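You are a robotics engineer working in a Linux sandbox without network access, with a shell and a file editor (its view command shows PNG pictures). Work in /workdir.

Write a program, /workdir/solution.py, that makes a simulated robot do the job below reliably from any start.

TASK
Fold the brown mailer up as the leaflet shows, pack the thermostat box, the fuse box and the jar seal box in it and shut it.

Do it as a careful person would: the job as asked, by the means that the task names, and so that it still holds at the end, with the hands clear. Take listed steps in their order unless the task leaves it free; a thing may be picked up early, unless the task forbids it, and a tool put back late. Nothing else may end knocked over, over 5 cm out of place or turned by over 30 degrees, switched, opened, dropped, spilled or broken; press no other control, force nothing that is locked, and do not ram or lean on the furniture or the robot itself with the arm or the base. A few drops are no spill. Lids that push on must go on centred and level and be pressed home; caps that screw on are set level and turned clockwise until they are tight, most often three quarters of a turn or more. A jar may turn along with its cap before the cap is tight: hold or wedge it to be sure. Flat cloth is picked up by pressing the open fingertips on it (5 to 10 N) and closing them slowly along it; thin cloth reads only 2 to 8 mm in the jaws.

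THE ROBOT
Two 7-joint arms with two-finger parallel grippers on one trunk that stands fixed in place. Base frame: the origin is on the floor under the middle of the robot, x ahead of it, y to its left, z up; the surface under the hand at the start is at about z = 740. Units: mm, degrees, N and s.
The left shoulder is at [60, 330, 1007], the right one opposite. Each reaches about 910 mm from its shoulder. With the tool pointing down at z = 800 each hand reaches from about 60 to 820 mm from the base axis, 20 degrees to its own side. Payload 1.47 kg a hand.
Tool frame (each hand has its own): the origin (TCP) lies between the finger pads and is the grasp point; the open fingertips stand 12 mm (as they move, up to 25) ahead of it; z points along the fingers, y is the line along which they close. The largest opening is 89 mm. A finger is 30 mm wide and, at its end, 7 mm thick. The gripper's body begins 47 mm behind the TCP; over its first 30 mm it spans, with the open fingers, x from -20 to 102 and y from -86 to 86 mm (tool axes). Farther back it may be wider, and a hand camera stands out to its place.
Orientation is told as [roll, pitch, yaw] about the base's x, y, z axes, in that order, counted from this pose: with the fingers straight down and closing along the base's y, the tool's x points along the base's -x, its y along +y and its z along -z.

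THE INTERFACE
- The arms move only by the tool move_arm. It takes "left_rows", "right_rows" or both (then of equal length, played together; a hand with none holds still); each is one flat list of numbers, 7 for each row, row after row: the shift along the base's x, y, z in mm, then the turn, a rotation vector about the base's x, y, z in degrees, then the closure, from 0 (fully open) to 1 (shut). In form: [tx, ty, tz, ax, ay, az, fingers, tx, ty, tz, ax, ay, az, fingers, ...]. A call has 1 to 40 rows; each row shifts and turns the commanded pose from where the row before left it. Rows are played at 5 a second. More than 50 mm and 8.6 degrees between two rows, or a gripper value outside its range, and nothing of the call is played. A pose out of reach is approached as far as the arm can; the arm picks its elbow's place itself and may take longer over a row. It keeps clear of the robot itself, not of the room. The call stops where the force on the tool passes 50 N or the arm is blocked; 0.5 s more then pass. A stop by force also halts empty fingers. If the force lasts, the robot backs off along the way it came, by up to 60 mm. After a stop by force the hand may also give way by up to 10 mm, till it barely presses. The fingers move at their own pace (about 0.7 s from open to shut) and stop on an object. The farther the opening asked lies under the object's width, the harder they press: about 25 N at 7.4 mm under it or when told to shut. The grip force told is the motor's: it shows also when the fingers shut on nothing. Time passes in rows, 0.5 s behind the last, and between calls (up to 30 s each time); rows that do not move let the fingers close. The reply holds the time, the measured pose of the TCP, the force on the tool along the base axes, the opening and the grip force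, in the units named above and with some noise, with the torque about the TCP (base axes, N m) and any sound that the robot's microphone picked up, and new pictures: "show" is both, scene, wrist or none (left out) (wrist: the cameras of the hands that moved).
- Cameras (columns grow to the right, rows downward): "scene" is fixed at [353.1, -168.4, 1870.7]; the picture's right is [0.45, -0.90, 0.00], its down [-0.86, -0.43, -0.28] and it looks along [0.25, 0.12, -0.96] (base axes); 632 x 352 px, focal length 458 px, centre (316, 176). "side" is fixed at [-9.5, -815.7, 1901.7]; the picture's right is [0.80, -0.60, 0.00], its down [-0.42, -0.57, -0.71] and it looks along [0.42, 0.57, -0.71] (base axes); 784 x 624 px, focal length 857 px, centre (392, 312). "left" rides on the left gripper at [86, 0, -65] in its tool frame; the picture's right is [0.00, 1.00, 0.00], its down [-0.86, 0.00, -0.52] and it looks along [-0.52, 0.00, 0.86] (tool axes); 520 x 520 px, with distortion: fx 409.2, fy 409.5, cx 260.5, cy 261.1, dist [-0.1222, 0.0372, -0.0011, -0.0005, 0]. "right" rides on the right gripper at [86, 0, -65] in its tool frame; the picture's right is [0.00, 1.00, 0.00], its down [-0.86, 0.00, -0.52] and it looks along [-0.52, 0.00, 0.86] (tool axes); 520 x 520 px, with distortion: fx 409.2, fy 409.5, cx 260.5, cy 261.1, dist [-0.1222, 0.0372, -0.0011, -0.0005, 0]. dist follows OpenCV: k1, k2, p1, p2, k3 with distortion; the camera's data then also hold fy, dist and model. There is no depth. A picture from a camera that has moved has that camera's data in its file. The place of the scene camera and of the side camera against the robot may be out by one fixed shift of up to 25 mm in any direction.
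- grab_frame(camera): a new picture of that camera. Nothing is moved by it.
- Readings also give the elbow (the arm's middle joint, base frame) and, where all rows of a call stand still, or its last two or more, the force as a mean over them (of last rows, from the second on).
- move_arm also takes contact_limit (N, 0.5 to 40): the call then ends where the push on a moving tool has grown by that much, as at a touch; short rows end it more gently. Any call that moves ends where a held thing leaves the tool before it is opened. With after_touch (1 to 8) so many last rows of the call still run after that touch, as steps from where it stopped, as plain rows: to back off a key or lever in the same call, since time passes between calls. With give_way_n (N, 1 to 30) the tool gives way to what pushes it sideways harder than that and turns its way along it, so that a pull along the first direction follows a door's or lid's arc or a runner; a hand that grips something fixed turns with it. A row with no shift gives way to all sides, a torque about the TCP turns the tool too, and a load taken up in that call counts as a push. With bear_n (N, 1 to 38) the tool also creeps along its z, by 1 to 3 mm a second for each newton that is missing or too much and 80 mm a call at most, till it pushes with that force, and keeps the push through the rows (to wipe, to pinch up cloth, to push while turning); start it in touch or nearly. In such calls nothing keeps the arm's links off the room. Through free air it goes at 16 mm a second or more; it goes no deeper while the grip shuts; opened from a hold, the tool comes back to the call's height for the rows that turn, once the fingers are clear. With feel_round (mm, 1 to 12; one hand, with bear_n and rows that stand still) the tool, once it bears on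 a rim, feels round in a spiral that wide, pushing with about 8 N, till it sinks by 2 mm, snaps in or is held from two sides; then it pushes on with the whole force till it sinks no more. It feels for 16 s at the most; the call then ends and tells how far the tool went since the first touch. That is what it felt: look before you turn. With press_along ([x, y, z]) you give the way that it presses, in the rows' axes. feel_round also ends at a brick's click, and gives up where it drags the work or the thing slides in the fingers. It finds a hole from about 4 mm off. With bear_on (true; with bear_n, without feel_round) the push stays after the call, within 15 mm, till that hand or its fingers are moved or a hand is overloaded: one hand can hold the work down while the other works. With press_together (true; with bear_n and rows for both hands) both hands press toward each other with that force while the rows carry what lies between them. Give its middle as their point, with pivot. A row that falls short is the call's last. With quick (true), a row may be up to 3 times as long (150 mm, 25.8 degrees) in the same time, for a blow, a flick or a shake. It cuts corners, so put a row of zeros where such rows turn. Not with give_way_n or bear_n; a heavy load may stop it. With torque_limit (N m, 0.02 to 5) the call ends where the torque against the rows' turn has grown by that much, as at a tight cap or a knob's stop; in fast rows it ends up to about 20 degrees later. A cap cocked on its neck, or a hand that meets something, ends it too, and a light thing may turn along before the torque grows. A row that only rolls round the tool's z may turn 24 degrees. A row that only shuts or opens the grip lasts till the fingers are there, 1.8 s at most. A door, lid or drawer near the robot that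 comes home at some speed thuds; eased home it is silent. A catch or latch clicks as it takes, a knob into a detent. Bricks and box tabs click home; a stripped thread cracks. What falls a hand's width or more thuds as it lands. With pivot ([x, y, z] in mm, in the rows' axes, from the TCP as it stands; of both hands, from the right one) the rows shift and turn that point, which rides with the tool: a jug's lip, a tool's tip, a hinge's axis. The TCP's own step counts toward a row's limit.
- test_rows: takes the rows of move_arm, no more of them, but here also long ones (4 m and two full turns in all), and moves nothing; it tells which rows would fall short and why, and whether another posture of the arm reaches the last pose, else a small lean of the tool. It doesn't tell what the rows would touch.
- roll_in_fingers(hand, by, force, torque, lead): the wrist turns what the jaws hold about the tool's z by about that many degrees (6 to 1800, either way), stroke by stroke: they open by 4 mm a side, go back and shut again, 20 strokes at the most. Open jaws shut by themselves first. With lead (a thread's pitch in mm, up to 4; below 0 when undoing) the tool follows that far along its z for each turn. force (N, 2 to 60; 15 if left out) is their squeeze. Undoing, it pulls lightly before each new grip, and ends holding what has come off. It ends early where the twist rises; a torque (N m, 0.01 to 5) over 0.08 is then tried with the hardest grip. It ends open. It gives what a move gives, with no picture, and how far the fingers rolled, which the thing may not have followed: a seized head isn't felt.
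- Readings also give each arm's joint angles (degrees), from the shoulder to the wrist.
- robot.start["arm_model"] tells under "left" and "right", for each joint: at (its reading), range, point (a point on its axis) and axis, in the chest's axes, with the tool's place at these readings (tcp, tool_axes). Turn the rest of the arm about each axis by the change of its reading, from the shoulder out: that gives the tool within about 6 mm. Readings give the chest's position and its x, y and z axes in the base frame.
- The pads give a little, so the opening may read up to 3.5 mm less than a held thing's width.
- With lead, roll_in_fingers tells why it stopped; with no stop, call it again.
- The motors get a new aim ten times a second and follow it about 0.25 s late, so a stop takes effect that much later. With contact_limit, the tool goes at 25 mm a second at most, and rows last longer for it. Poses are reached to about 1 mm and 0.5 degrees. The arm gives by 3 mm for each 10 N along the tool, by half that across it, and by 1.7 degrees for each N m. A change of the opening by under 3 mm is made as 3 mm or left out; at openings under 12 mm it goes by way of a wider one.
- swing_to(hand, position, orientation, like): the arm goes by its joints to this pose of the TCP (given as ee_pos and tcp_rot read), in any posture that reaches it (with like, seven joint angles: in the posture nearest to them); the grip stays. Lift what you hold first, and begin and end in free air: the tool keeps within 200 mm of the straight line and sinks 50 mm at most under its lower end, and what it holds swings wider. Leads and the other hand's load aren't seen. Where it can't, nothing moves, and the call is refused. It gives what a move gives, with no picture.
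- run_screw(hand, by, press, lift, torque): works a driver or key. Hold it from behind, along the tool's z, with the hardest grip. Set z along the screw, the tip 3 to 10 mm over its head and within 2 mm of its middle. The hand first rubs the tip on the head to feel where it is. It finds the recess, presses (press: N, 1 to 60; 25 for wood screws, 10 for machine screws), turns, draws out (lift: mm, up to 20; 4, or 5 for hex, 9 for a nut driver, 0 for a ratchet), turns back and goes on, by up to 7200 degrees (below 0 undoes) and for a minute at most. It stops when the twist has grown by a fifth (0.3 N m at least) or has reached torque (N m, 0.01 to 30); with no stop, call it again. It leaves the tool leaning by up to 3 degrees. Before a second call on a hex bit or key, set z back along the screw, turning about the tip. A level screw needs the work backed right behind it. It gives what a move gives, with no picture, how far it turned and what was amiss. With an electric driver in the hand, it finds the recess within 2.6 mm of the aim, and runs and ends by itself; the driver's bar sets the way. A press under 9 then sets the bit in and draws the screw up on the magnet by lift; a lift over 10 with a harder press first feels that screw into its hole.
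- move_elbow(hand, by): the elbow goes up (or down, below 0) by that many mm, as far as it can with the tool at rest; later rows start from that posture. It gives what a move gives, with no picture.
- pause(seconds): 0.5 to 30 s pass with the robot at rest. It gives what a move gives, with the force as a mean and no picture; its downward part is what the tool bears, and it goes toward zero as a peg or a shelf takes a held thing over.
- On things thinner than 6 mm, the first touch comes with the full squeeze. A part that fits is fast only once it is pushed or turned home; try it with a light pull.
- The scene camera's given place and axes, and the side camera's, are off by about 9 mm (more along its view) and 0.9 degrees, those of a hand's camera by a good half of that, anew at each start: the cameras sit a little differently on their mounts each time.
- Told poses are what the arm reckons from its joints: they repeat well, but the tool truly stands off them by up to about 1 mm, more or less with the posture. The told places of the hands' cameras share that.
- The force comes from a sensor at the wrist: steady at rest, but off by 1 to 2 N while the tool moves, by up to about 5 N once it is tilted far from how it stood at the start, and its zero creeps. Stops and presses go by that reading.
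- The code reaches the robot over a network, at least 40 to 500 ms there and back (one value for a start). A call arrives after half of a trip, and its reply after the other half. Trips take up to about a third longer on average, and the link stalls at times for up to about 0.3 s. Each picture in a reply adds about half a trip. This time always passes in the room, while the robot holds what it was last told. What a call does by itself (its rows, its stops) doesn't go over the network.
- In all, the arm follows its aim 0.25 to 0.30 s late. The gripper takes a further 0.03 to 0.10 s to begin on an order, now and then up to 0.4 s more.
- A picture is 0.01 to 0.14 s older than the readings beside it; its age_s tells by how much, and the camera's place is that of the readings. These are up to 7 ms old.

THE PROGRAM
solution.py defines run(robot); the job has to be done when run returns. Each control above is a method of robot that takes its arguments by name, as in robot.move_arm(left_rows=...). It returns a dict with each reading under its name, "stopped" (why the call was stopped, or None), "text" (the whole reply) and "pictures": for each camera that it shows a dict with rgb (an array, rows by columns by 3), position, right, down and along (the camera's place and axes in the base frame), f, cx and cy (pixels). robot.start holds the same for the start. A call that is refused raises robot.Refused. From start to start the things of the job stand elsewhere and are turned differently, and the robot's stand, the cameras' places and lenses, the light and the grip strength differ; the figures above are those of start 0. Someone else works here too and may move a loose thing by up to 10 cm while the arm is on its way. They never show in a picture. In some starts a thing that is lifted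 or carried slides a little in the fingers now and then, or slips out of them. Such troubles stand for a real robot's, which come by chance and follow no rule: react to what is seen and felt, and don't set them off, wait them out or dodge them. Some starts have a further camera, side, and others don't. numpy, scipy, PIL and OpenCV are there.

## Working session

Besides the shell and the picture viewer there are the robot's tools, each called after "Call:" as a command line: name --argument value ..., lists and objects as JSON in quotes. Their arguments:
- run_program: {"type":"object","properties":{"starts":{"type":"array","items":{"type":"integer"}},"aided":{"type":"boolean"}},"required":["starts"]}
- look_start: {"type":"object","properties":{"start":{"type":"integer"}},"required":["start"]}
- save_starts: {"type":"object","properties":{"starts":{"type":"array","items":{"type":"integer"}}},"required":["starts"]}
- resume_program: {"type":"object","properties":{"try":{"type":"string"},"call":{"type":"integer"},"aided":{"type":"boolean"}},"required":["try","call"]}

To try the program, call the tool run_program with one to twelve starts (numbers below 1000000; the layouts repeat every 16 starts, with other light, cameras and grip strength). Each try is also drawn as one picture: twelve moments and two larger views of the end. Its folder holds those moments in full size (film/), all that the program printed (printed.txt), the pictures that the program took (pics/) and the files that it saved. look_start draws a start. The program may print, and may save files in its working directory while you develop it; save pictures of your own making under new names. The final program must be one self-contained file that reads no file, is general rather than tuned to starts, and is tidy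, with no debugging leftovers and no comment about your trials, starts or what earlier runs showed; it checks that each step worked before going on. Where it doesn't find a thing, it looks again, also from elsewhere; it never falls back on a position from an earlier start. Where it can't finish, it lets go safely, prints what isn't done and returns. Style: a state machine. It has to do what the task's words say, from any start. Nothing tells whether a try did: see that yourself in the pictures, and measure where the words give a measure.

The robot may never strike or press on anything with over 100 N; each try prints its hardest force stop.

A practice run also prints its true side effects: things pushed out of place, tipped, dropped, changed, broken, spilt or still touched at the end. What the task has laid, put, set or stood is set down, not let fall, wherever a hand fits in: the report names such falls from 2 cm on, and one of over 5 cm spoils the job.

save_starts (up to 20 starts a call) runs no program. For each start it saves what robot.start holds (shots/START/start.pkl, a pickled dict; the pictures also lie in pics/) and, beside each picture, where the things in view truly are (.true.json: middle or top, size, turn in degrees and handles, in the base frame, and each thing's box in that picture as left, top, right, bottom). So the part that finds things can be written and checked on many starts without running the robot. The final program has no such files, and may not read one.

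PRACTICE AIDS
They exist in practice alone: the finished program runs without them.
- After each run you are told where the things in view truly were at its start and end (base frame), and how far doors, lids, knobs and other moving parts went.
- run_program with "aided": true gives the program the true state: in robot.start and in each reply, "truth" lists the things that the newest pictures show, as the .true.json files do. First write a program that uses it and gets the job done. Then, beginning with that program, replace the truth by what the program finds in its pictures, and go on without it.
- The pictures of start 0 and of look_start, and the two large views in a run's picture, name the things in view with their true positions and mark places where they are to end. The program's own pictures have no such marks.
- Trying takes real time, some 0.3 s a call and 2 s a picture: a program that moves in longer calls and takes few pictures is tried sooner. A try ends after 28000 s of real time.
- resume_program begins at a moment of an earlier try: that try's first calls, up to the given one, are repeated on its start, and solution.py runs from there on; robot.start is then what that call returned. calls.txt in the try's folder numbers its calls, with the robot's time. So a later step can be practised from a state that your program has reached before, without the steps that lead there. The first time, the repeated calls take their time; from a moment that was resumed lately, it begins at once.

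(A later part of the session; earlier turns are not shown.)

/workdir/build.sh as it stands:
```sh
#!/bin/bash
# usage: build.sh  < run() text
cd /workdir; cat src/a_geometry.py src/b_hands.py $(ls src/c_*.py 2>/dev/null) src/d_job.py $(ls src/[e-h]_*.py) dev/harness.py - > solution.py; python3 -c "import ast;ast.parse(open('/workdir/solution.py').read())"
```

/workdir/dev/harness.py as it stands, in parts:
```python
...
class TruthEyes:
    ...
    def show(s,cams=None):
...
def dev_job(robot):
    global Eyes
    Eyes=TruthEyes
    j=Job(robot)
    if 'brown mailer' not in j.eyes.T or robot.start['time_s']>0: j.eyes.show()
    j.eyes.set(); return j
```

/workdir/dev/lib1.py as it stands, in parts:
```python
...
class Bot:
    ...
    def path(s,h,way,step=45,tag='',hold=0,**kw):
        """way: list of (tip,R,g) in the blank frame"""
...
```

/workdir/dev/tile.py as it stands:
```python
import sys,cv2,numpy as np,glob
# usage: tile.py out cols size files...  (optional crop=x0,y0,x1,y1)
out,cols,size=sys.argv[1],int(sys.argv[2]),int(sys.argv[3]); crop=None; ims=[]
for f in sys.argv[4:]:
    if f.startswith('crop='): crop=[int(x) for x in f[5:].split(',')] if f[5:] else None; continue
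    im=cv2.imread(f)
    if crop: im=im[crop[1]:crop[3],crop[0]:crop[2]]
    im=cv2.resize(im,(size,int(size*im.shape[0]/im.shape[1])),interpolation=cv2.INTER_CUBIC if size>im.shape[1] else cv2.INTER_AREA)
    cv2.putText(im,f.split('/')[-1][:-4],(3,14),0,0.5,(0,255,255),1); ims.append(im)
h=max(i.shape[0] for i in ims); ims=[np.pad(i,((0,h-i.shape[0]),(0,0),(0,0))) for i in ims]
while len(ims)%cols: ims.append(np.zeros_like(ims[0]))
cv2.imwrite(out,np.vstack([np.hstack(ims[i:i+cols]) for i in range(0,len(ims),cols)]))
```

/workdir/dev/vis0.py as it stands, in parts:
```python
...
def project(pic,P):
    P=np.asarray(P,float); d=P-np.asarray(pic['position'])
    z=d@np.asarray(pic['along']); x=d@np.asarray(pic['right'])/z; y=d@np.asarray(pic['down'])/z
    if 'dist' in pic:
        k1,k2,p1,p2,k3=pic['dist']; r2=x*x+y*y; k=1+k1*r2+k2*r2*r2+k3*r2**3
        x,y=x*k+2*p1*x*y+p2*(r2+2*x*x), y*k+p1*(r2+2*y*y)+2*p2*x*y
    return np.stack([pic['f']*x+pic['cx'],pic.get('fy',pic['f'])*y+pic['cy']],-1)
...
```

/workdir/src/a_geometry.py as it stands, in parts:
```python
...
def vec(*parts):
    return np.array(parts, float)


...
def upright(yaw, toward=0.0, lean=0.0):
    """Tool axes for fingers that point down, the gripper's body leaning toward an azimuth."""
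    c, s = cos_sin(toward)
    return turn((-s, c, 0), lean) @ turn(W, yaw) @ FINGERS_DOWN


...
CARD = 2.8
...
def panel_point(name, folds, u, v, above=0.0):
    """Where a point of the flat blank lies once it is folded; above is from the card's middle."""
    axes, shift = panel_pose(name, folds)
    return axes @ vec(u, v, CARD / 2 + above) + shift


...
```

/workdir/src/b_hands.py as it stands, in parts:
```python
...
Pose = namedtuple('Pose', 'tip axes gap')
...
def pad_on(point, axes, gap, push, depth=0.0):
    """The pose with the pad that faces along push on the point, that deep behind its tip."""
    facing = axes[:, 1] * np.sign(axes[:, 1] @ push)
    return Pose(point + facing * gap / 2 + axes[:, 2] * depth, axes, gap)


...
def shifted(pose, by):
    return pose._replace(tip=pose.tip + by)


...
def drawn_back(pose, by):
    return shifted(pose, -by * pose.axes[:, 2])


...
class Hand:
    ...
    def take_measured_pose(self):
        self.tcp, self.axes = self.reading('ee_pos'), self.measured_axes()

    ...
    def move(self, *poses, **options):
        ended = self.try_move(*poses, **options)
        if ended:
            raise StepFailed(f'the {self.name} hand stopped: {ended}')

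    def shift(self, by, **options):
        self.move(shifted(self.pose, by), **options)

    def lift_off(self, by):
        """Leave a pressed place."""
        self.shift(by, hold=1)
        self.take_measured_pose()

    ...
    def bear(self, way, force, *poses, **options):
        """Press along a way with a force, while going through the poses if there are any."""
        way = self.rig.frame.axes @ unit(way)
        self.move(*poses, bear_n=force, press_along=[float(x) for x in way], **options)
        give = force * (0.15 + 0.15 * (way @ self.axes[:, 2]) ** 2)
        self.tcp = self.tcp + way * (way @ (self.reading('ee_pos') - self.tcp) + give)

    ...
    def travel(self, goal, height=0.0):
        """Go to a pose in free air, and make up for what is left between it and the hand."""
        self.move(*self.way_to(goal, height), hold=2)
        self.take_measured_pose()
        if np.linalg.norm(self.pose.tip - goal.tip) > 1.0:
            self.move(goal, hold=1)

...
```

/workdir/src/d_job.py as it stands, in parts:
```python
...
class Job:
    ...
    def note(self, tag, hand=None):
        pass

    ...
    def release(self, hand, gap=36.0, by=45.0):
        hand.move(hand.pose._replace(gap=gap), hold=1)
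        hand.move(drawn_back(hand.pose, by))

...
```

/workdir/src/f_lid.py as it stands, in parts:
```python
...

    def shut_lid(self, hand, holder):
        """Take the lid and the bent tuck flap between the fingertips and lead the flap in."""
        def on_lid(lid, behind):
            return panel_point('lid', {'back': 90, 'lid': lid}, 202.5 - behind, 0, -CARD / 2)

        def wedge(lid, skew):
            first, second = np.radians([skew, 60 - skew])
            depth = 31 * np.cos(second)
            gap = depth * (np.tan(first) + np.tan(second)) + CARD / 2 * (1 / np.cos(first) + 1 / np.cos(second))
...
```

View /workdir/runs/045_start0/film.png

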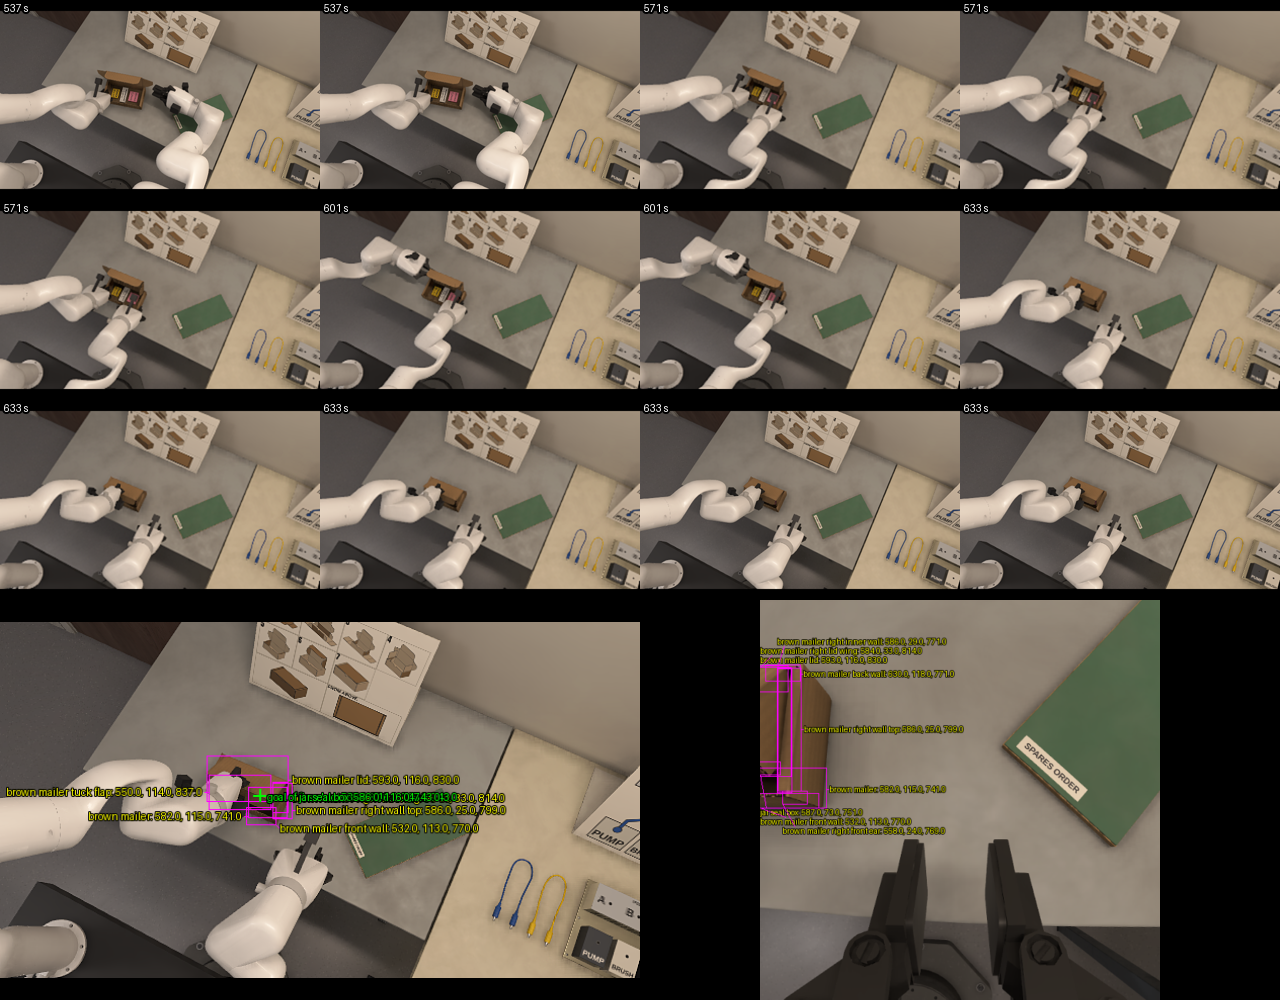

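```bash
cd /workdir
python3 - <<'EOF'
p='/workdir/src/f_lid.py'; s=open(p).read()
s=s[:s.index("    def shut_lid")]+'''    def shut_lid(self, hand):
        """Take the lid and the bent tuck flap between the fingertips and lead the flap in."""
        def on_lid(lid, behind):
            return panel_point('lid', {'back': 90, 'lid': lid}, 202.5 - behind, 0, -CARD / 2)

        def wedge(lid):
            lean = min(lid, np.interp(lid, [10, 66], [10, 22]))
            first, second = np.radians([lid - lean, 58 - lid + lean])
            depth = 31 * np.cos(second)
            gap = depth * (np.tan(first) + np.tan(second)) + CARD / 2 * (1 / np.cos(first) + 1 / np.cos(second))
            return pad_on(on_lid(lid, depth / np.cos(first)), upright(90, 180, lean), gap, -U)

        closed = wedge(self.lid)
        wide = shifted(closed._replace(gap=54.0), -2 * U)
        hand.travel(drawn_back(wide, 55), 215)
        hand.move(drawn_back(wide, 3), step=6)
        hand.move(closed, step=4, hold=2)
        self.note('wedge', hand); self.eyes.show()
        hand.move(*[wedge(lid) for lid in np.linspace(self.lid, 56, 20)[1:]], hold=1)
        self.note('56', hand); self.eyes.show()
        hand.move(*[wedge(lid) for lid in np.linspace(56, 66, 5)[1:]], hold=1)
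        self.note('66', hand); self.eyes.show(('scene', hand.name))
        hand.move(*[pad_on(on_lid(67, 40), upright(90, 180, lean), gap, -U)
                    for lean, gap in ((16, 46), (8, 54), (0, 64))], hold=1)
        self.note('let go', hand); self.eyes.show(('scene', hand.name))
        hand.move(*[pad_on(on_lid(lid, 40), upright(90), 64.0, -U) for lid in np.linspace(67, 88, 9)[1:]], hold=1)
        self.note('88', hand); self.eyes.show(('scene', hand.name))
        hand.move(Pose(on_lid(88, 25), upright(90), 0.0), step=4, hold=2)
        for force in (6, 14, 24):
            hand.bear(-W, force, hold=5)
            self.note(f'pressed {force}', hand); self.eyes.show()
        hand.lift_off(60 * W)
        self.eyes.show(('scene', 'side', hand.name))
'''
open(p,'w').write(s)
EOF
./build.sh <<'EOF'
def run(robot):
    j=dev_job(robot); L,R=j.left,j.right; j.eyes.cams=('side',); j.lid=-6
    j.eyes.quiet='items LO LT LI RO RT RI eRF eRB eLF eLB F B'.split()
    R.gap=0.; R.take_measured_pose()
    j.release(R,30,70); R.shift(vec(-40,-200,40))
    j.shut_lid(L)
    L.shift(vec(-60,200,60)); robot.pause(seconds=5); j.eyes.show(('scene','side'))
EOF
```

```text
(no output)
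```

Call:
resume_program --try "044_start0" --call 297 --aided true

```text
start 0: the program ran to its end; ended at 656 s after 35 calls; force stops 0; side effects: none; picture: runs/046_start0/film.png
truly, at the start (base frame, mm): brown mailer middle [551.0, 137.0, 741.0], turned -112.0 degrees; thermostat box middle [724.0, -325.0, 758.0], turned -130.0 degrees; brown mailer inside top [555.0, 135.0, 743.0], turned -112.0 degrees; fuse box middle [663.0, -273.0, 758.0], turned -130.0 degrees; jar seal box middle [602.0, -222.0, 758.0], turned -130.0 degrees; brown mailer front wall middle [480.0, 166.0, 741.0], turned to 0.0 degrees (shut 90.0, open 0.0); brown mailer right front ear middle [438.0, 63.0, 741.0], turned to -0.0 degrees (shut 90.0, open 0.0); brown mailer left front ear middle [523.0, 268.0, 741.0], turned to -0.0 degrees (shut 90.0, open 0.0); brown mailer right outer wall middle [505.0, 23.0, 741.0], turned to -0.0 degrees (shut 90.0, open 0.0); brown mailer right wall top middle [493.0, -7.0, 741.0], turned to -0.0 degrees (shut 90.0, open 0.0); brown mailer left outer wall middle [598.0, 250.0, 741.0], turned to -0.0 degrees (shut 90.0, open 0.0); brown mailer back wall middle [624.0, 107.0, 741.0], turned to -0.0 degrees (shut 90.0, open 0.0); brown mailer right inner wall middle [481.0, -36.0, 741.0], turned to -0.0 degrees (shut 90.0, open 0.0); brown mailer left wall top middle [610.0, 280.0, 741.0], turned to -0.0 degrees (shut 90.0, open 0.0); brown mailer right back ear middle [580.0, 5.0, 741.0], turned to 0.0 degrees (shut 90.0, open 0.0); brown mailer left back ear middle [664.0, 210.0, 741.0], turned to 0.0 degrees (shut 90.0, open 0.0)
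truly, at the end (base frame, mm): brown mailer middle [602.0, 115.0, 741.0], turned -87.0 degrees; thermostat box middle [605.0, 121.0, 751.0], turned -177.0 degrees; brown mailer inside top [606.0, 115.0, 743.0], turned -87.0 degrees; jar seal box middle [606.0, 72.0, 751.0], turned -178.0 degrees; brown mailer left wall top middle [598.0, 205.0, 799.0], turned to 92.7 degrees (shut 90.0, open 0.0); brown mailer left outer wall middle [598.0, 209.0, 771.0], turned to 89.5 degrees (shut 90.0, open 0.0); brown mailer tuck flap middle [548.0, 113.0, 849.0], turned to 48.5 degrees (shut 90.0, open 0.0); spares order board middle [659.0, -270.0, 745.0], turned -130.0 degrees; brown mailer lid middle [611.0, 116.0, 827.0], turned to 53.3 degrees (shut 90.0, open 0.0); brown mailer right wall top middle [606.0, 25.0, 799.0], turned to 92.7 degrees (shut 90.0, open 0.0); brown mailer right lid wing middle [603.0, 32.0, 810.0], turned to 88.2 degrees (shut 90.0, open 0.0); brown mailer right front ear middle [579.0, 24.0, 769.0], turned to 89.4 degrees (shut 90.0, open 0.0); brown mailer front wall middle [553.0, 113.0, 770.0], turned to 90.8 degrees (shut 90.0, open 0.0); brown mailer right outer wall middle [606.0, 22.0, 771.0], turned to 89.5 degrees (shut 90.0, open 0.0); brown mailer right inner wall middle [606.0, 29.0, 771.0], turned to 86.6 degrees (shut 90.0, open 0.0); brown mailer back wall middle [650.0, 117.0, 771.0], turned to 91.0 degrees (shut 90.0, open 0.0)
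truly, parts that move: brown mailer front wall turns from 90 (shut) to 0 (open) degrees: 0 at the start, 0 to 91.3 on the way, 90.8 at the end; brown mailer right front ear turns from 90 (shut) to 0 (open) degrees: -0 at the start, -0 to 89.4 on the way, 89.4 at the end; brown mailer left front ear turns from 90 (shut) to 0 (open) degrees: -0 at the start, -0 to -0 on the way, -0 at the end; brown mailer right outer wall turns from 90 (shut) to 0 (open) degrees: -0 at the start, -0 to 89.7 on the way, 89.5 at the end; brown mailer right wall top turns from 90 (shut) to 0 (open) degrees: -0 at the start, -0 to 94.1 on the way, 92.7 at the end; brown mailer left outer wall turns from 90 (shut) to 0 (open) degrees: -0 at the start, -0 to 89.5 on the way, 89.5 at the end; brown mailer back wall turns from 90 (shut) to 0 (open) degrees: -0 at the start, -0 to 91.3 on the way, 91 at the end; brown mailer right inner wall turns from 90 (shut) to 0 (open) degrees: -0 at the start, -0 to 86.6 on the way, 86.6 at the end
   ITEM thermostat box [ 4.3  5.8 12. ] 0.0 0
   ITEM fuse box [ 3.6 48.9 11. ] 0.0 0
   ITEM jar seal box [  3.8 -41.3  11. ] 0.0 0
   TRUTH [[579.0, 114.0, 742.0] h3.0 t0] B=90 F=90 wL=89 LT=93 LID=-6 eRB=89 eRF=89 RI=86 wR=88 RO=90 RT=94
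wedge t=620 l tip [ 43.5   0.2 140.8] F [-0.  -0.3  2.7] gap 28.9 
   TRUTH [[582.0, 115.0, 741.0] h3.0 t0] wL=89 LID=-2 wR=88 TK=117
56 t=625 l tip [-17.2  -0.2  89.2] F [-0.3 -1.3  3.9] gap 35.7 
   TRUTH [[588.0, 115.0, 741.0] h3.0 t0] wL=89 LID=57 wR=88 TK=102
66 t=627 l tip [-18.4   0.   75.9] F [-0.7 -1.   2.1] gap 38.8 
   TRUTH [[595.0, 116.0, 741.0] h3.0 t0] wL=89 LID=69 wR=88 TK=86
let go t=630 l tip [-33.5  -0.   83.3] F [0.1 0.1 2.7] gap 64.2 
   TRUTH [[590.0, 116.0, 741.0] h3.0 t0] LID=68 wR=88 TK=67
88 t=633 l tip [-36.6   0.   65.6] F [ 0.7 -0.5  5.6] gap 65.0 
   TRUTH [[590.0, 116.0, 741.0] h3.0 t0] LID=84 wR=89 TK=59
pressed 6 t=639 l tip [-21.   -0.7  65.6] F [-1.1  0.8  5.2] gap 0.0 
   TRUTH [[602.0, 115.0, 741.0] h3.0 t0] LID=86 wR=89 TK=51
pressed 14 t=642 l tip [-21.   -0.8  64.6] F [-3.4  2.  13.2] gap 0.0 
   TRUTH [[602.0, 115.0, 741.0] h3.0 t0] LID=86 wR=89 TK=44
pressed 24 t=644 l tip [-19.8  -1.1  63.2] F [-7.2  5.1 23.1] gap 0.0 
   TRUTH [[602.0, 115.0, 741.0] h3.0 t0] LID=88 wR=89 TK=22
   TRUTH [[602.0, 115.0, 741.0] h3.0 t0] LID=55 wR=88 TK=48
   TRUTH [[602.0, 115.0, 741.0] h3.0 t0] LID=53 wR=88 TK=48
```

```bash
cd /workdir
python3 - <<'EOF'
p='/workdir/src/f_lid.py'; s=open(p).read()
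s=s.replace("""        hand.move(drawn_back(wide, 3), step=6)
        hand.move(closed, step=4, hold=2)
""","""        hand.move(drawn_back(wide, -10), step=6)
        hand.move(pad_on(on_lid(self.lid, 27), closed.axes, 14.0, -U), step=4, hold=3)
        self.note('tuck squeezed', hand); self.eyes.show()
        hand.move(pad_on(on_lid(self.lid, 24), closed.axes, 30.0, -U), closed, step=4, hold=2)
""")
open(p,'w').write(s)
EOF
./build.sh <<'EOF'
def run(robot):
    j=dev_job(robot); L,R=j.left,j.right; j.eyes.cams=('side',); j.lid=-6
    j.eyes.quiet='items LO LT LI RO RT RI eRF eRB eLF eLB F B'.split()
    j.shut_lid(L)
    L.shift(vec(-60,200,60)); robot.pause(seconds=5); j.eyes.show(('scene','side'))
EOF
sed -n 296,304p runs/046_start0/calls.txt
```

```text
296 604.8 s grab_frame
297 605.2 s grab_frame
298 605.7 s grab_frame
299 607.4 s move_arm
300 608.6 s move_arm
301 611.2 s move_arm
302 615.4 s move_arm
303 618.0 s move_arm
304 619.6 s move_arm
```

Call:
resume_program --try "046_start0" --call 301 --aided true

```text
start 0: the program ran to its end; ended at 660 s after 34 calls; force stops 0; side effects: none; picture: runs/047_start0/film.png
truly, at the start (base frame, mm): brown mailer middle [551.0, 137.0, 741.0], turned -112.0 degrees; thermostat box middle [724.0, -325.0, 758.0], turned -130.0 degrees; brown mailer inside top [555.0, 135.0, 743.0], turned -112.0 degrees; fuse box middle [663.0, -273.0, 758.0], turned -130.0 degrees; jar seal box middle [602.0, -222.0, 758.0], turned -130.0 degrees; brown mailer front wall middle [480.0, 166.0, 741.0], turned to 0.0 degrees (shut 90.0, open 0.0); brown mailer right front ear middle [438.0, 63.0, 741.0], turned to -0.0 degrees (shut 90.0, open 0.0); brown mailer left front ear middle [523.0,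 268.0, 741.0], turned to -0.0 degrees (shut 90.0, open 0.0); brown mailer right outer wall middle [505.0, 23.0, 741.0], turned to -0.0 degrees (shut 90.0, open 0.0); brown mailer right wall top middle [493.0, -7.0, 741.0], turned to -0.0 degrees (shut 90.0, open 0.0); brown mailer left outer wall middle [598.0, 250.0, 741.0], turned to -0.0 degrees (shut 90.0, open 0.0); brown mailer back wall middle [624.0, 107.0, 741.0], turned to -0.0 degrees (shut 90.0, open 0.0); brown mailer right inner wall middle [481.0, -36.0, 741.0], turned to -0.0 degrees (shut 90.0, open 0.0); brown mailer left wall top middle [610.0, 280.0, 741.0], turned to -0.0 degrees (shut 90.0, open 0.0); brown mailer right back ear middle [580.0, 5.0, 741.0], turned to 0.0 degrees (shut 90.0, open 0.0); brown mailer left back ear middle [664.0, 210.0, 741.0], turned to 0.0 degrees (shut 90.0, open 0.0)
truly, at the end (base frame, mm): brown mailer middle [573.0, 112.0, 741.0], turned -89.0 degrees; brown mailer left wall top middle [571.0, 202.0, 799.0], turned to 92.7 degrees (shut 90.0, open 0.0); brown mailer left outer wall middle [571.0, 206.0, 771.0], turned to 89.5 degrees (shut 90.0, open 0.0); brown mailer left inner wall middle [571.0, 198.0, 771.0], turned to 86.5 degrees (shut 90.0, open 0.0); brown mailer right wall top middle [575.0, 22.0, 799.0], turned to 92.7 degrees (shut 90.0, open 0.0); spares order board middle [659.0, -270.0, 745.0], turned -130.0 degrees; brown mailer right front ear middle [547.0, 21.0, 769.0], turned to 89.4 degrees (shut 90.0, open 0.0); brown mailer right outer wall middle [575.0, 19.0, 771.0], turned to 89.5 degrees (shut 90.0, open 0.0); brown mailer lid middle [573.0, 112.0, 797.0], turned to 91.4 degrees (shut 90.0, open 0.0); brown mailer right inner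 wall middle [575.0, 26.0, 771.0], turned to 86.5 degrees (shut 90.0, open 0.0); brown mailer right lid wing middle [576.0, 30.0, 776.0], turned to 88.9 degrees (shut 90.0, open 0.0); brown mailer front wall middle [523.0, 111.0, 770.0], turned to 89.1 degrees (shut 90.0, open 0.0); brown mailer tuck flap middle [526.0, 111.0, 769.0], turned to 88.2 degrees (shut 90.0, open 0.0); brown mailer back wall middle [621.0, 113.0, 771.0], turned to 91.3 degrees (shut 90.0, open 0.0); blue plug middle [580.0, -539.0, 746.0], turned 90.0 degrees; blue plug middle [580.0, -581.0, 746.0], turned 90.0 degrees
truly, parts that move: brown mailer front wall turns from 90 (shut) to 0 (open) degrees: 0 at the start, 0 to 89.6 on the way, 89.1 at the end; brown mailer right front ear turns from 90 (shut) to 0 (open) degrees: -0 at the start, -0 to 89.4 on the way, 89.4 at the end; brown mailer left front ear turns from 90 (shut) to 0 (open) degrees: -0 at the start, -0 to 89.4 on the way, 89.4 at the end; brown mailer right outer wall turns from 90 (shut) to 0 (open) degrees: -0 at the start, -0 to 89.7 on the way, 89.5 at the end; brown mailer right wall top turns from 90 (shut) to 0 (open) degrees: -0 at the start, -0 to 94.1 on the way, 92.7 at the end; brown mailer left outer wall turns from 90 (shut) to 0 (open) degrees: -0 at the start, -0 to 89.5 on the way, 89.5 at the end; brown mailer back wall turns from 90 (shut) to 0 (open) degrees: -0 at the start, -0 to 91.3 on the way, 91.3 at the end; brown mailer right inner wall turns from 90 (shut) to 0 (open) degrees: -0 at the start, -0 to 86.5 on the way, 86.5 at the end
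   ITEM thermostat box [ 4.3  5.8 11. ] 0.0 0
   ITEM fuse box [ 3.6 48.9 11. ] 0.0 0
   ITEM jar seal box [  3.8 -41.3  11. ] 0.0 0
   TRUTH [[579.0, 114.0, 741.0] h3.0 t0] B=90 F=90 LI=86 wL=89 LO=90 LT=93 LID=-6 eRF=89 RT=93 TK=66
tuck squeezed t=622 l tip [ 51.1   1.1 127.7] F [ 0.3 -0.4  0.3] gap 15.6 
   TRUTH [[582.0, 115.0, 742.0] h3.0 t0] wL=89 LID=-5 wR=88 TK=154
wedge t=625 l tip [ 44.5   0.8 140.6] F [ 0.3 -0.5  2.3] gap 30.4 
   TRUTH [[586.0, 114.0, 741.0] h3.0 t0] wL=89 LID=-2 wR=88 TK=116
56 t=630 l tip [-16.5   0.6  90.2] F [ 0.1 -1.7  4.2] gap 35.7 
   TRUTH [[580.0, 114.0, 741.0] h3.0 t0] wL=89 LID=52 wR=88 TK=117
66 t=632 l tip [-18.3   0.4  76.8] F [-0.7 -0.8  4.1] gap 39.5 
   TRUTH [[583.0, 114.0, 741.0] h3.0 t0] wL=89 LID=64 wR=88 TK=112
let go t=635 l tip [-32.6   1.2  83.6] F [0.  0.2 3.4] gap 63.8 
   TRUTH [[580.0, 114.0, 741.0] h3.0 t0] LID=64 wR=88 TK=106
88 t=638 l tip [-37.2   1.1  65.1] F [ 0.2 -0.1  3.9] gap 64.2 
   TRUTH [[580.0, 114.0, 741.0] h3.0 t0] LID=84 wR=89 TK=96
pressed 6 t=643 l tip [-21.1   1.6  59.9] F [-0.4 -0.3  3.1] gap 0.0 
   TRUTH [[572.0, 113.0, 741.0] h1.0 t0] LID=90 wR=89 TK=90
pressed 14 t=646 l tip [-19.9   0.8  57.7] F [-3.7  2.3 14.4] gap 0.0 
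   TRUTH [[573.0, 112.0, 741.0] h1.0 t0] LID=92 wR=89 TK=88
pressed 24 t=648 l tip [-19.7   0.7  57.5] F [-7.7  4.5 23.7] gap 0.0 
   TRUTH [[573.0, 112.0, 741.0] h1.0 t0] LID=92 wR=89 TK=88
   TRUTH [[573.0, 112.0, 741.0] h1.0 t0] LID=91 wR=89 TK=88
   TRUTH [[573.0, 112.0, 741.0] h1.0 t0] LID=91 wR=89 TK=88
```

```bash
cd /workdir; cp -r src src_ok1; ls runs/047_start0/pics | grep png | tail -6; f=$(ls runs/047_start0/pics/*_side.png | tail -2); g=$(ls runs/047_start0/pics/*_left.png | tail -1); python3 dev/tile.py v/t.png 3 500 $f $g
```

```text
391_side.png
393_scene.png
394_side.png
395_left.png
398_scene.png
399_side.png
```

View /workdir/v/t.png

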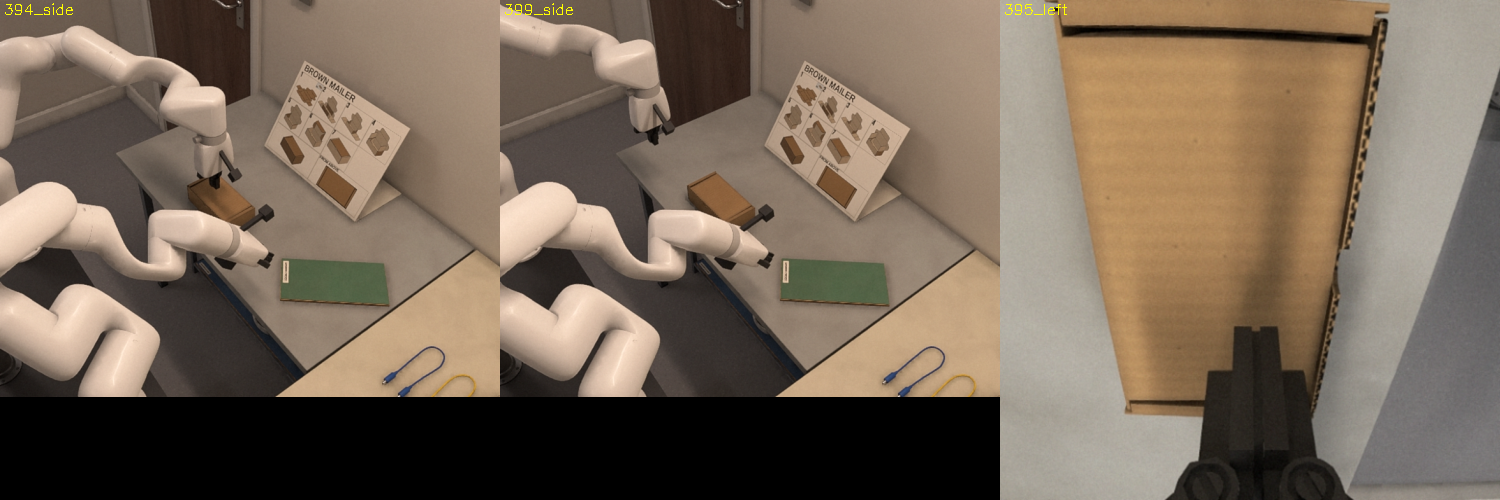

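```bash
cd /workdir; python3 dev/tile.py v/t.png 4 470 $(for i in $(seq 0 15); do ls shots/$i/pics/*_scene.png; done); cat dev/vis0.py; for i in $(seq 0 15); do echo -n "$i:$(ls shots/$i/pics/*side.png 2>/dev/null | wc -l) "; done
```

```text
import numpy as np, cv2
def project(pic,P):
    P=np.asarray(P,float); d=P-np.asarray(pic['position'])
    z=d@np.asarray(pic['along']); x=d@np.asarray(pic['right'])/z; y=d@np.asarray(pic['down'])/z
    if 'dist' in pic:
        k1,k2,p1,p2,k3=pic['dist']; r2=x*x+y*y; k=1+k1*r2+k2*r2*r2+k3*r2**3
        x,y=x*k+2*p1*x*y+p2*(r2+2*x*x), y*k+p1*(r2+2*y*y)+2*p2*x*y
    return np.stack([pic['f']*x+pic['cx'],pic.get('fy',pic['f'])*y+pic['cy']],-1)
def rectify(pic,o,a,b,ar,br,s):
    """rows along -a... image x = a, image y = b"""
    A=np.arange(ar[0],ar[1],np.sign(ar[1]-ar[0])/s); B=np.arange(br[0],br[1],np.sign(br[1]-br[0])/s)
    P=np.asarray(o)+A[None,:,None]*np.asarray(a)+B[:,None,None]*np.asarray(b)
    q=project(pic,P).astype(np.float32)
    return cv2.remap(pic['rgb'],q[...,0],q[...,1],cv2.INTER_CUBIC)
def grid(im,ar,br,s,step=10,lab=50):
    im=im.copy(); ov=im.copy()
    for a in range(int(np.ceil(min(ar)/step))*step,int(max(ar)),step):
        x=int(round(abs(a-ar[0])*s)); cv2.line(ov,(x,0),(x,im.shape[0]),(0,255,255) if a%lab==0 else (0,120,255),1)
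    for b in range(int(np.ceil(min(br)/step))*step,int(max(br)),step):
        y=int(round(abs(b-br[0])*s)); cv2.line(ov,(0,y),(im.shape[1],y),(0,255,255) if b%lab==0 else (0,120,255),1)
    im=cv2.addWeighted(im,0.75,ov,0.25,0)
    for a in range(int(np.ceil(min(ar)/lab))*lab,int(max(ar)),lab): cv2.putText(im,str(a),(int(abs(a-ar[0])*s)+2,12),0,0.45,(255,255,0),1)
    for b in range(int(np.ceil(min(br)/lab))*lab,int(max(br)),lab): cv2.putText(im,str(b),(2,int(abs(b-br[0])*s)-2),0,0.45,(255,255,0),1)
    return im
0:1 1:1 2:1 3:1 4:1 5:1 6:1 7:1 8:1 9:1 10:1 11:1 12:1 13:1 14:1 15:1 
```

View /workdir/v/t.png

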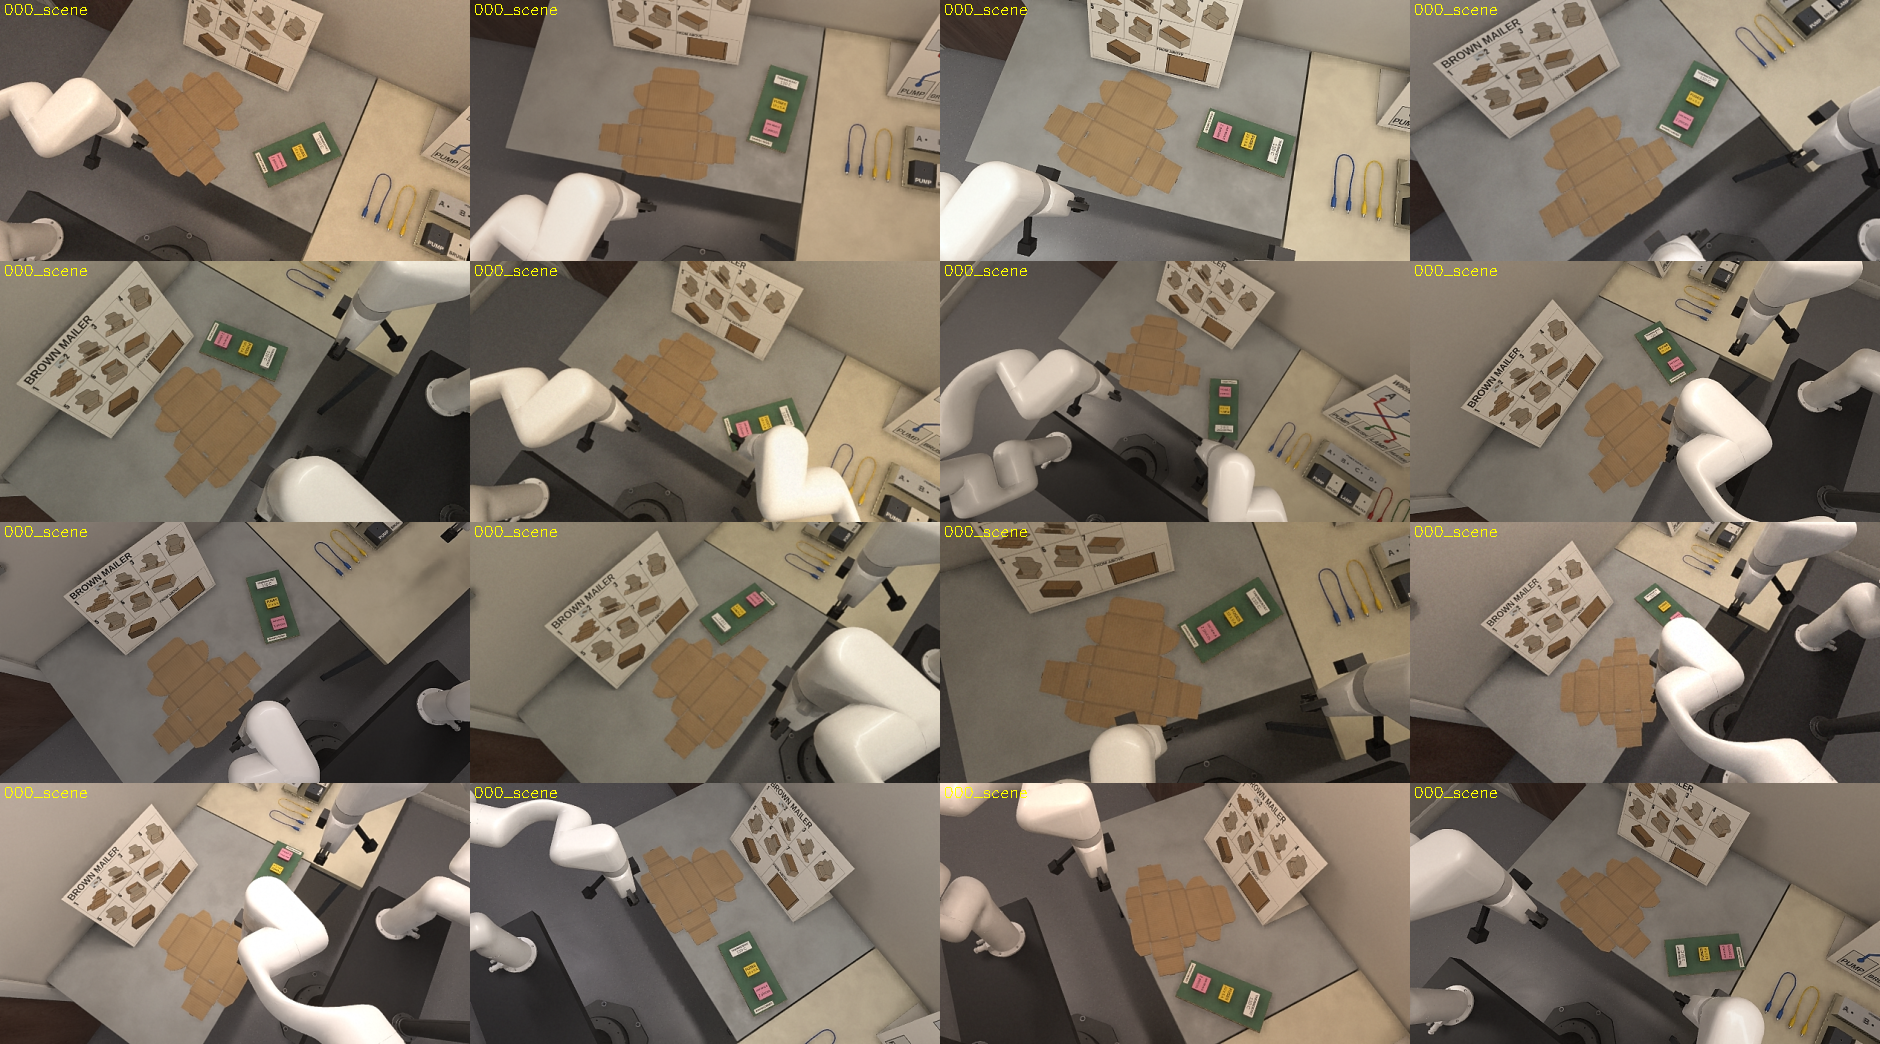

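```bash
cd /workdir
cat > v/col.py <<'EOF'
import pickle,json,glob,sys,numpy as np
sys.path.insert(0,'dev'); from vis0 import *
np.set_printoptions(precision=2,suppress=True,linewidth=200)
for st in range(16):
    s=pickle.load(open(f'shots/{st}/start.pkl','rb')); T={}
    for f in glob.glob(f'shots/{st}/pics/*.true.json'):
        for t in json.load(open(f)): T[t['name']]=t
    m=T['brown mailer']; h=np.radians(m['yaw']+90); c,n=np.cos(h),np.sin(h); out=[]
    def col(pic,P):
        q=np.round(project(pic,P)).astype(int); H,W=pic['rgb'].shape[:2]
        ok=(q[:,0]>=0)&(q[:,0]<W)&(q[:,1]>=0)&(q[:,1]<H)
        if ok.sum()<5: return '   -      '
        r,g,b=np.median(pic['rgb'][q[ok,1],q[ok,0]],0)+8
        return f'{np.log(r/b):5.2f}/{np.log(g*g/r/b)/2:5.2f}/{g:3.0f}'
    def box(c0,u,v,z,hh):
        U,V=np.meshgrid(np.linspace(*u,7),np.linspace(*v,7)); c,n=np.cos(hh),np.sin(hh)
        return np.c_[c0[0]+U.ravel()*c-V.ravel()*n,c0[1]+U.ravel()*n+V.ravel()*c,np.full(49,z)]
    p=s['pictures']['scene']
    out+=[col(p,box(m['centre'],(0,200),(-60,60),743,h)),col(p,box(m['centre'],(130,200),(160,220),740,h))]
    for k in('thermostat box','fuse box','jar seal box'):
        t=T[k]; out.append(col(p,box(t['centre'],(-18,18),(-10,10),766,np.radians(t['yaw']))))
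    t=T['fuse box']; out.append(col(p,box(t['centre'],(38,50),(-60,60),750,np.radians(t['yaw']))))
    p=s['pictures']['left']; out+=['L',col(p,box(m['centre'],(-90,40),(-80,80),743,h))]
    print(st,*out,m['centre'][2],sep='  ')
print(s['pictures']['left'].keys())
EOF
python3 v/col.py; cat runs/047_start0/pics/395_left.json | head -c 700
```

```text
{"position": [563.4, 27.7, 933.4], "right": [-0.9986, -0.0529, 0.0011], "down": [-0.0446, 0.8516, 0.5224], "along": [-0.0286, 0.5216, -0.8527], "f": 409.2, "cx": 260.5, "cy": 261.1, "fy": 409.5, "dist": [-0.1222, 0.0372, -0.0011, -0.0005, 0], "model": "radial", "age_s": 0.038}Traceback (most recent call last):
  File "/workdir/v/col.py", line 7, in <module>
    for t in json.load(open(f)): T[t['name']]=t
                                   ~^^^^^^^^
TypeError: string indices must be integers, not 'str'
```

```bash
cd /workdir; sed -i "s/for t in json.load(open(f)): /for t in json.load(open(f))['things']: /" v/col.py; python3 v/col.py; ls runs/047_start0/pics | tail -4
```

```text
0   0.66/ 0.05/126   0.23/ 0.01/139   0.34/ 0.03/142   0.29/ 0.22/102   0.58/-0.23/101   0.35/ 0.07/113  L   0.53/ 0.05/139  741.0
1   0.63/ 0.05/121   0.17/ 0.01/135   0.17/ 0.01/169   1.30/ 0.43/171   0.43/-0.27/137   0.10/ 0.23/103  L   0.73/ 0.05/128  741.0
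2   0.53/ 0.07/141   0.09/ 0.01/151   0.11/ 0.02/223   1.14/ 0.40/203   0.36/-0.26/151   0.05/ 0.25/113  L   0.38/ 0.09/153  741.0
3   0.50/ 0.04/126   0.07/-0.00/137   0.07/ 0.01/218   0.95/ 0.31/169   0.32/-0.26/148   0.00/ 0.23/104  L   0.51/ 0.06/133  741.0
4   0.56/ 0.06/115   0.12/ 0.04/130   0.14/ 0.02/175   1.21/ 0.43/166   0.38/-0.26/129   0.04/ 0.26/ 95  L   0.56/ 0.06/112  741.0
5   0.66/ 0.08/122   0.22/ 0.03/130   0.25/ 0.02/188   1.24/ 0.40/184   0.46/-0.23/142   0.20/ 0.03/185  L   0.64/ 0.06/156  741.0
6   0.60/ 0.05/111   0.15/ 0.01/126   0.17/ 0.01/173   1.09/ 0.27/113   0.45/-0.27/105   0.11/ 0.22/ 83  L   0.58/ 0.05/110  741.0
7   0.59/ 0.05/117   0.14/ 0.01/130   0.16/ 0.02/152   1.17/ 0.39/178   0.41/-0.26/135   0.08/ 0.23/ 96  L   0.56/ 0.06/111  741.0
8   0.52/ 0.04/104   0.08/-0.00/118   0.02/ 0.17/ 74   0.13/ 0.20/ 73   0.14/ 0.10/ 77   0.03/ 0.21/ 80  L   0.50/ 0.06/106  741.0
9   0.59/ 0.07/116   0.16/ 0.03/126   0.21/ 0.01/124   0.82/ 0.36/ 93   0.46/-0.26/ 89   0.08/ 0.27/ 98  L   0.64/ 0.08/113  741.0
10   0.66/ 0.06/101   0.21/ 0.02/111   0.27/ 0.02/136   1.28/ 0.42/139   0.50/-0.27/111   0.14/ 0.26/ 85  L   0.59/ 0.07/102  741.0
11   0.58/ 0.04/124   0.15/-0.00/135   0.15/ 0.00/226   1.08/ 0.30/165   0.03/ 0.01/261   0.12/ 0.22/111  L   0.58/ 0.03/122  741.0
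12   0.56/ 0.05/145   0.12/-0.00/156   0.00/ 0.00/263   1.65/ 0.61/143   0.33/-0.24/164   0.06/ 0.23/131  L   0.47/ 0.06/125  741.0
13   0.51/ 0.03/120   0.07/ 0.00/131   0.00/ 0.24/105   0.01/ 0.24/105   0.01/ 0.22/104   0.09/ 0.01/136  L   0.56/ 0.04/124  741.0
14   0.64/ 0.03/119   0.21/ 0.01/135   0.23/-0.00/166   1.20/ 0.39/172   0.47/-0.29/128   0.14/ 0.21/ 91  L   0.58/ 0.04/103  741.0
15   0.58/ 0.03/105   0.14/ 0.01/112   0.13/-0.00/178   1.12/ 0.36/160   0.41/-0.29/114   0.06/ 0.24/ 86  L   0.66/ 0.05/121  741.0
dict_keys(['position', 'right', 'down', 'along', 'f', 'cx', 'cy', 'fy', 'dist', 'model', 'age_s', 'rgb'])
398_scene.json
398_scene.png
399_side.json
399_side.png
```

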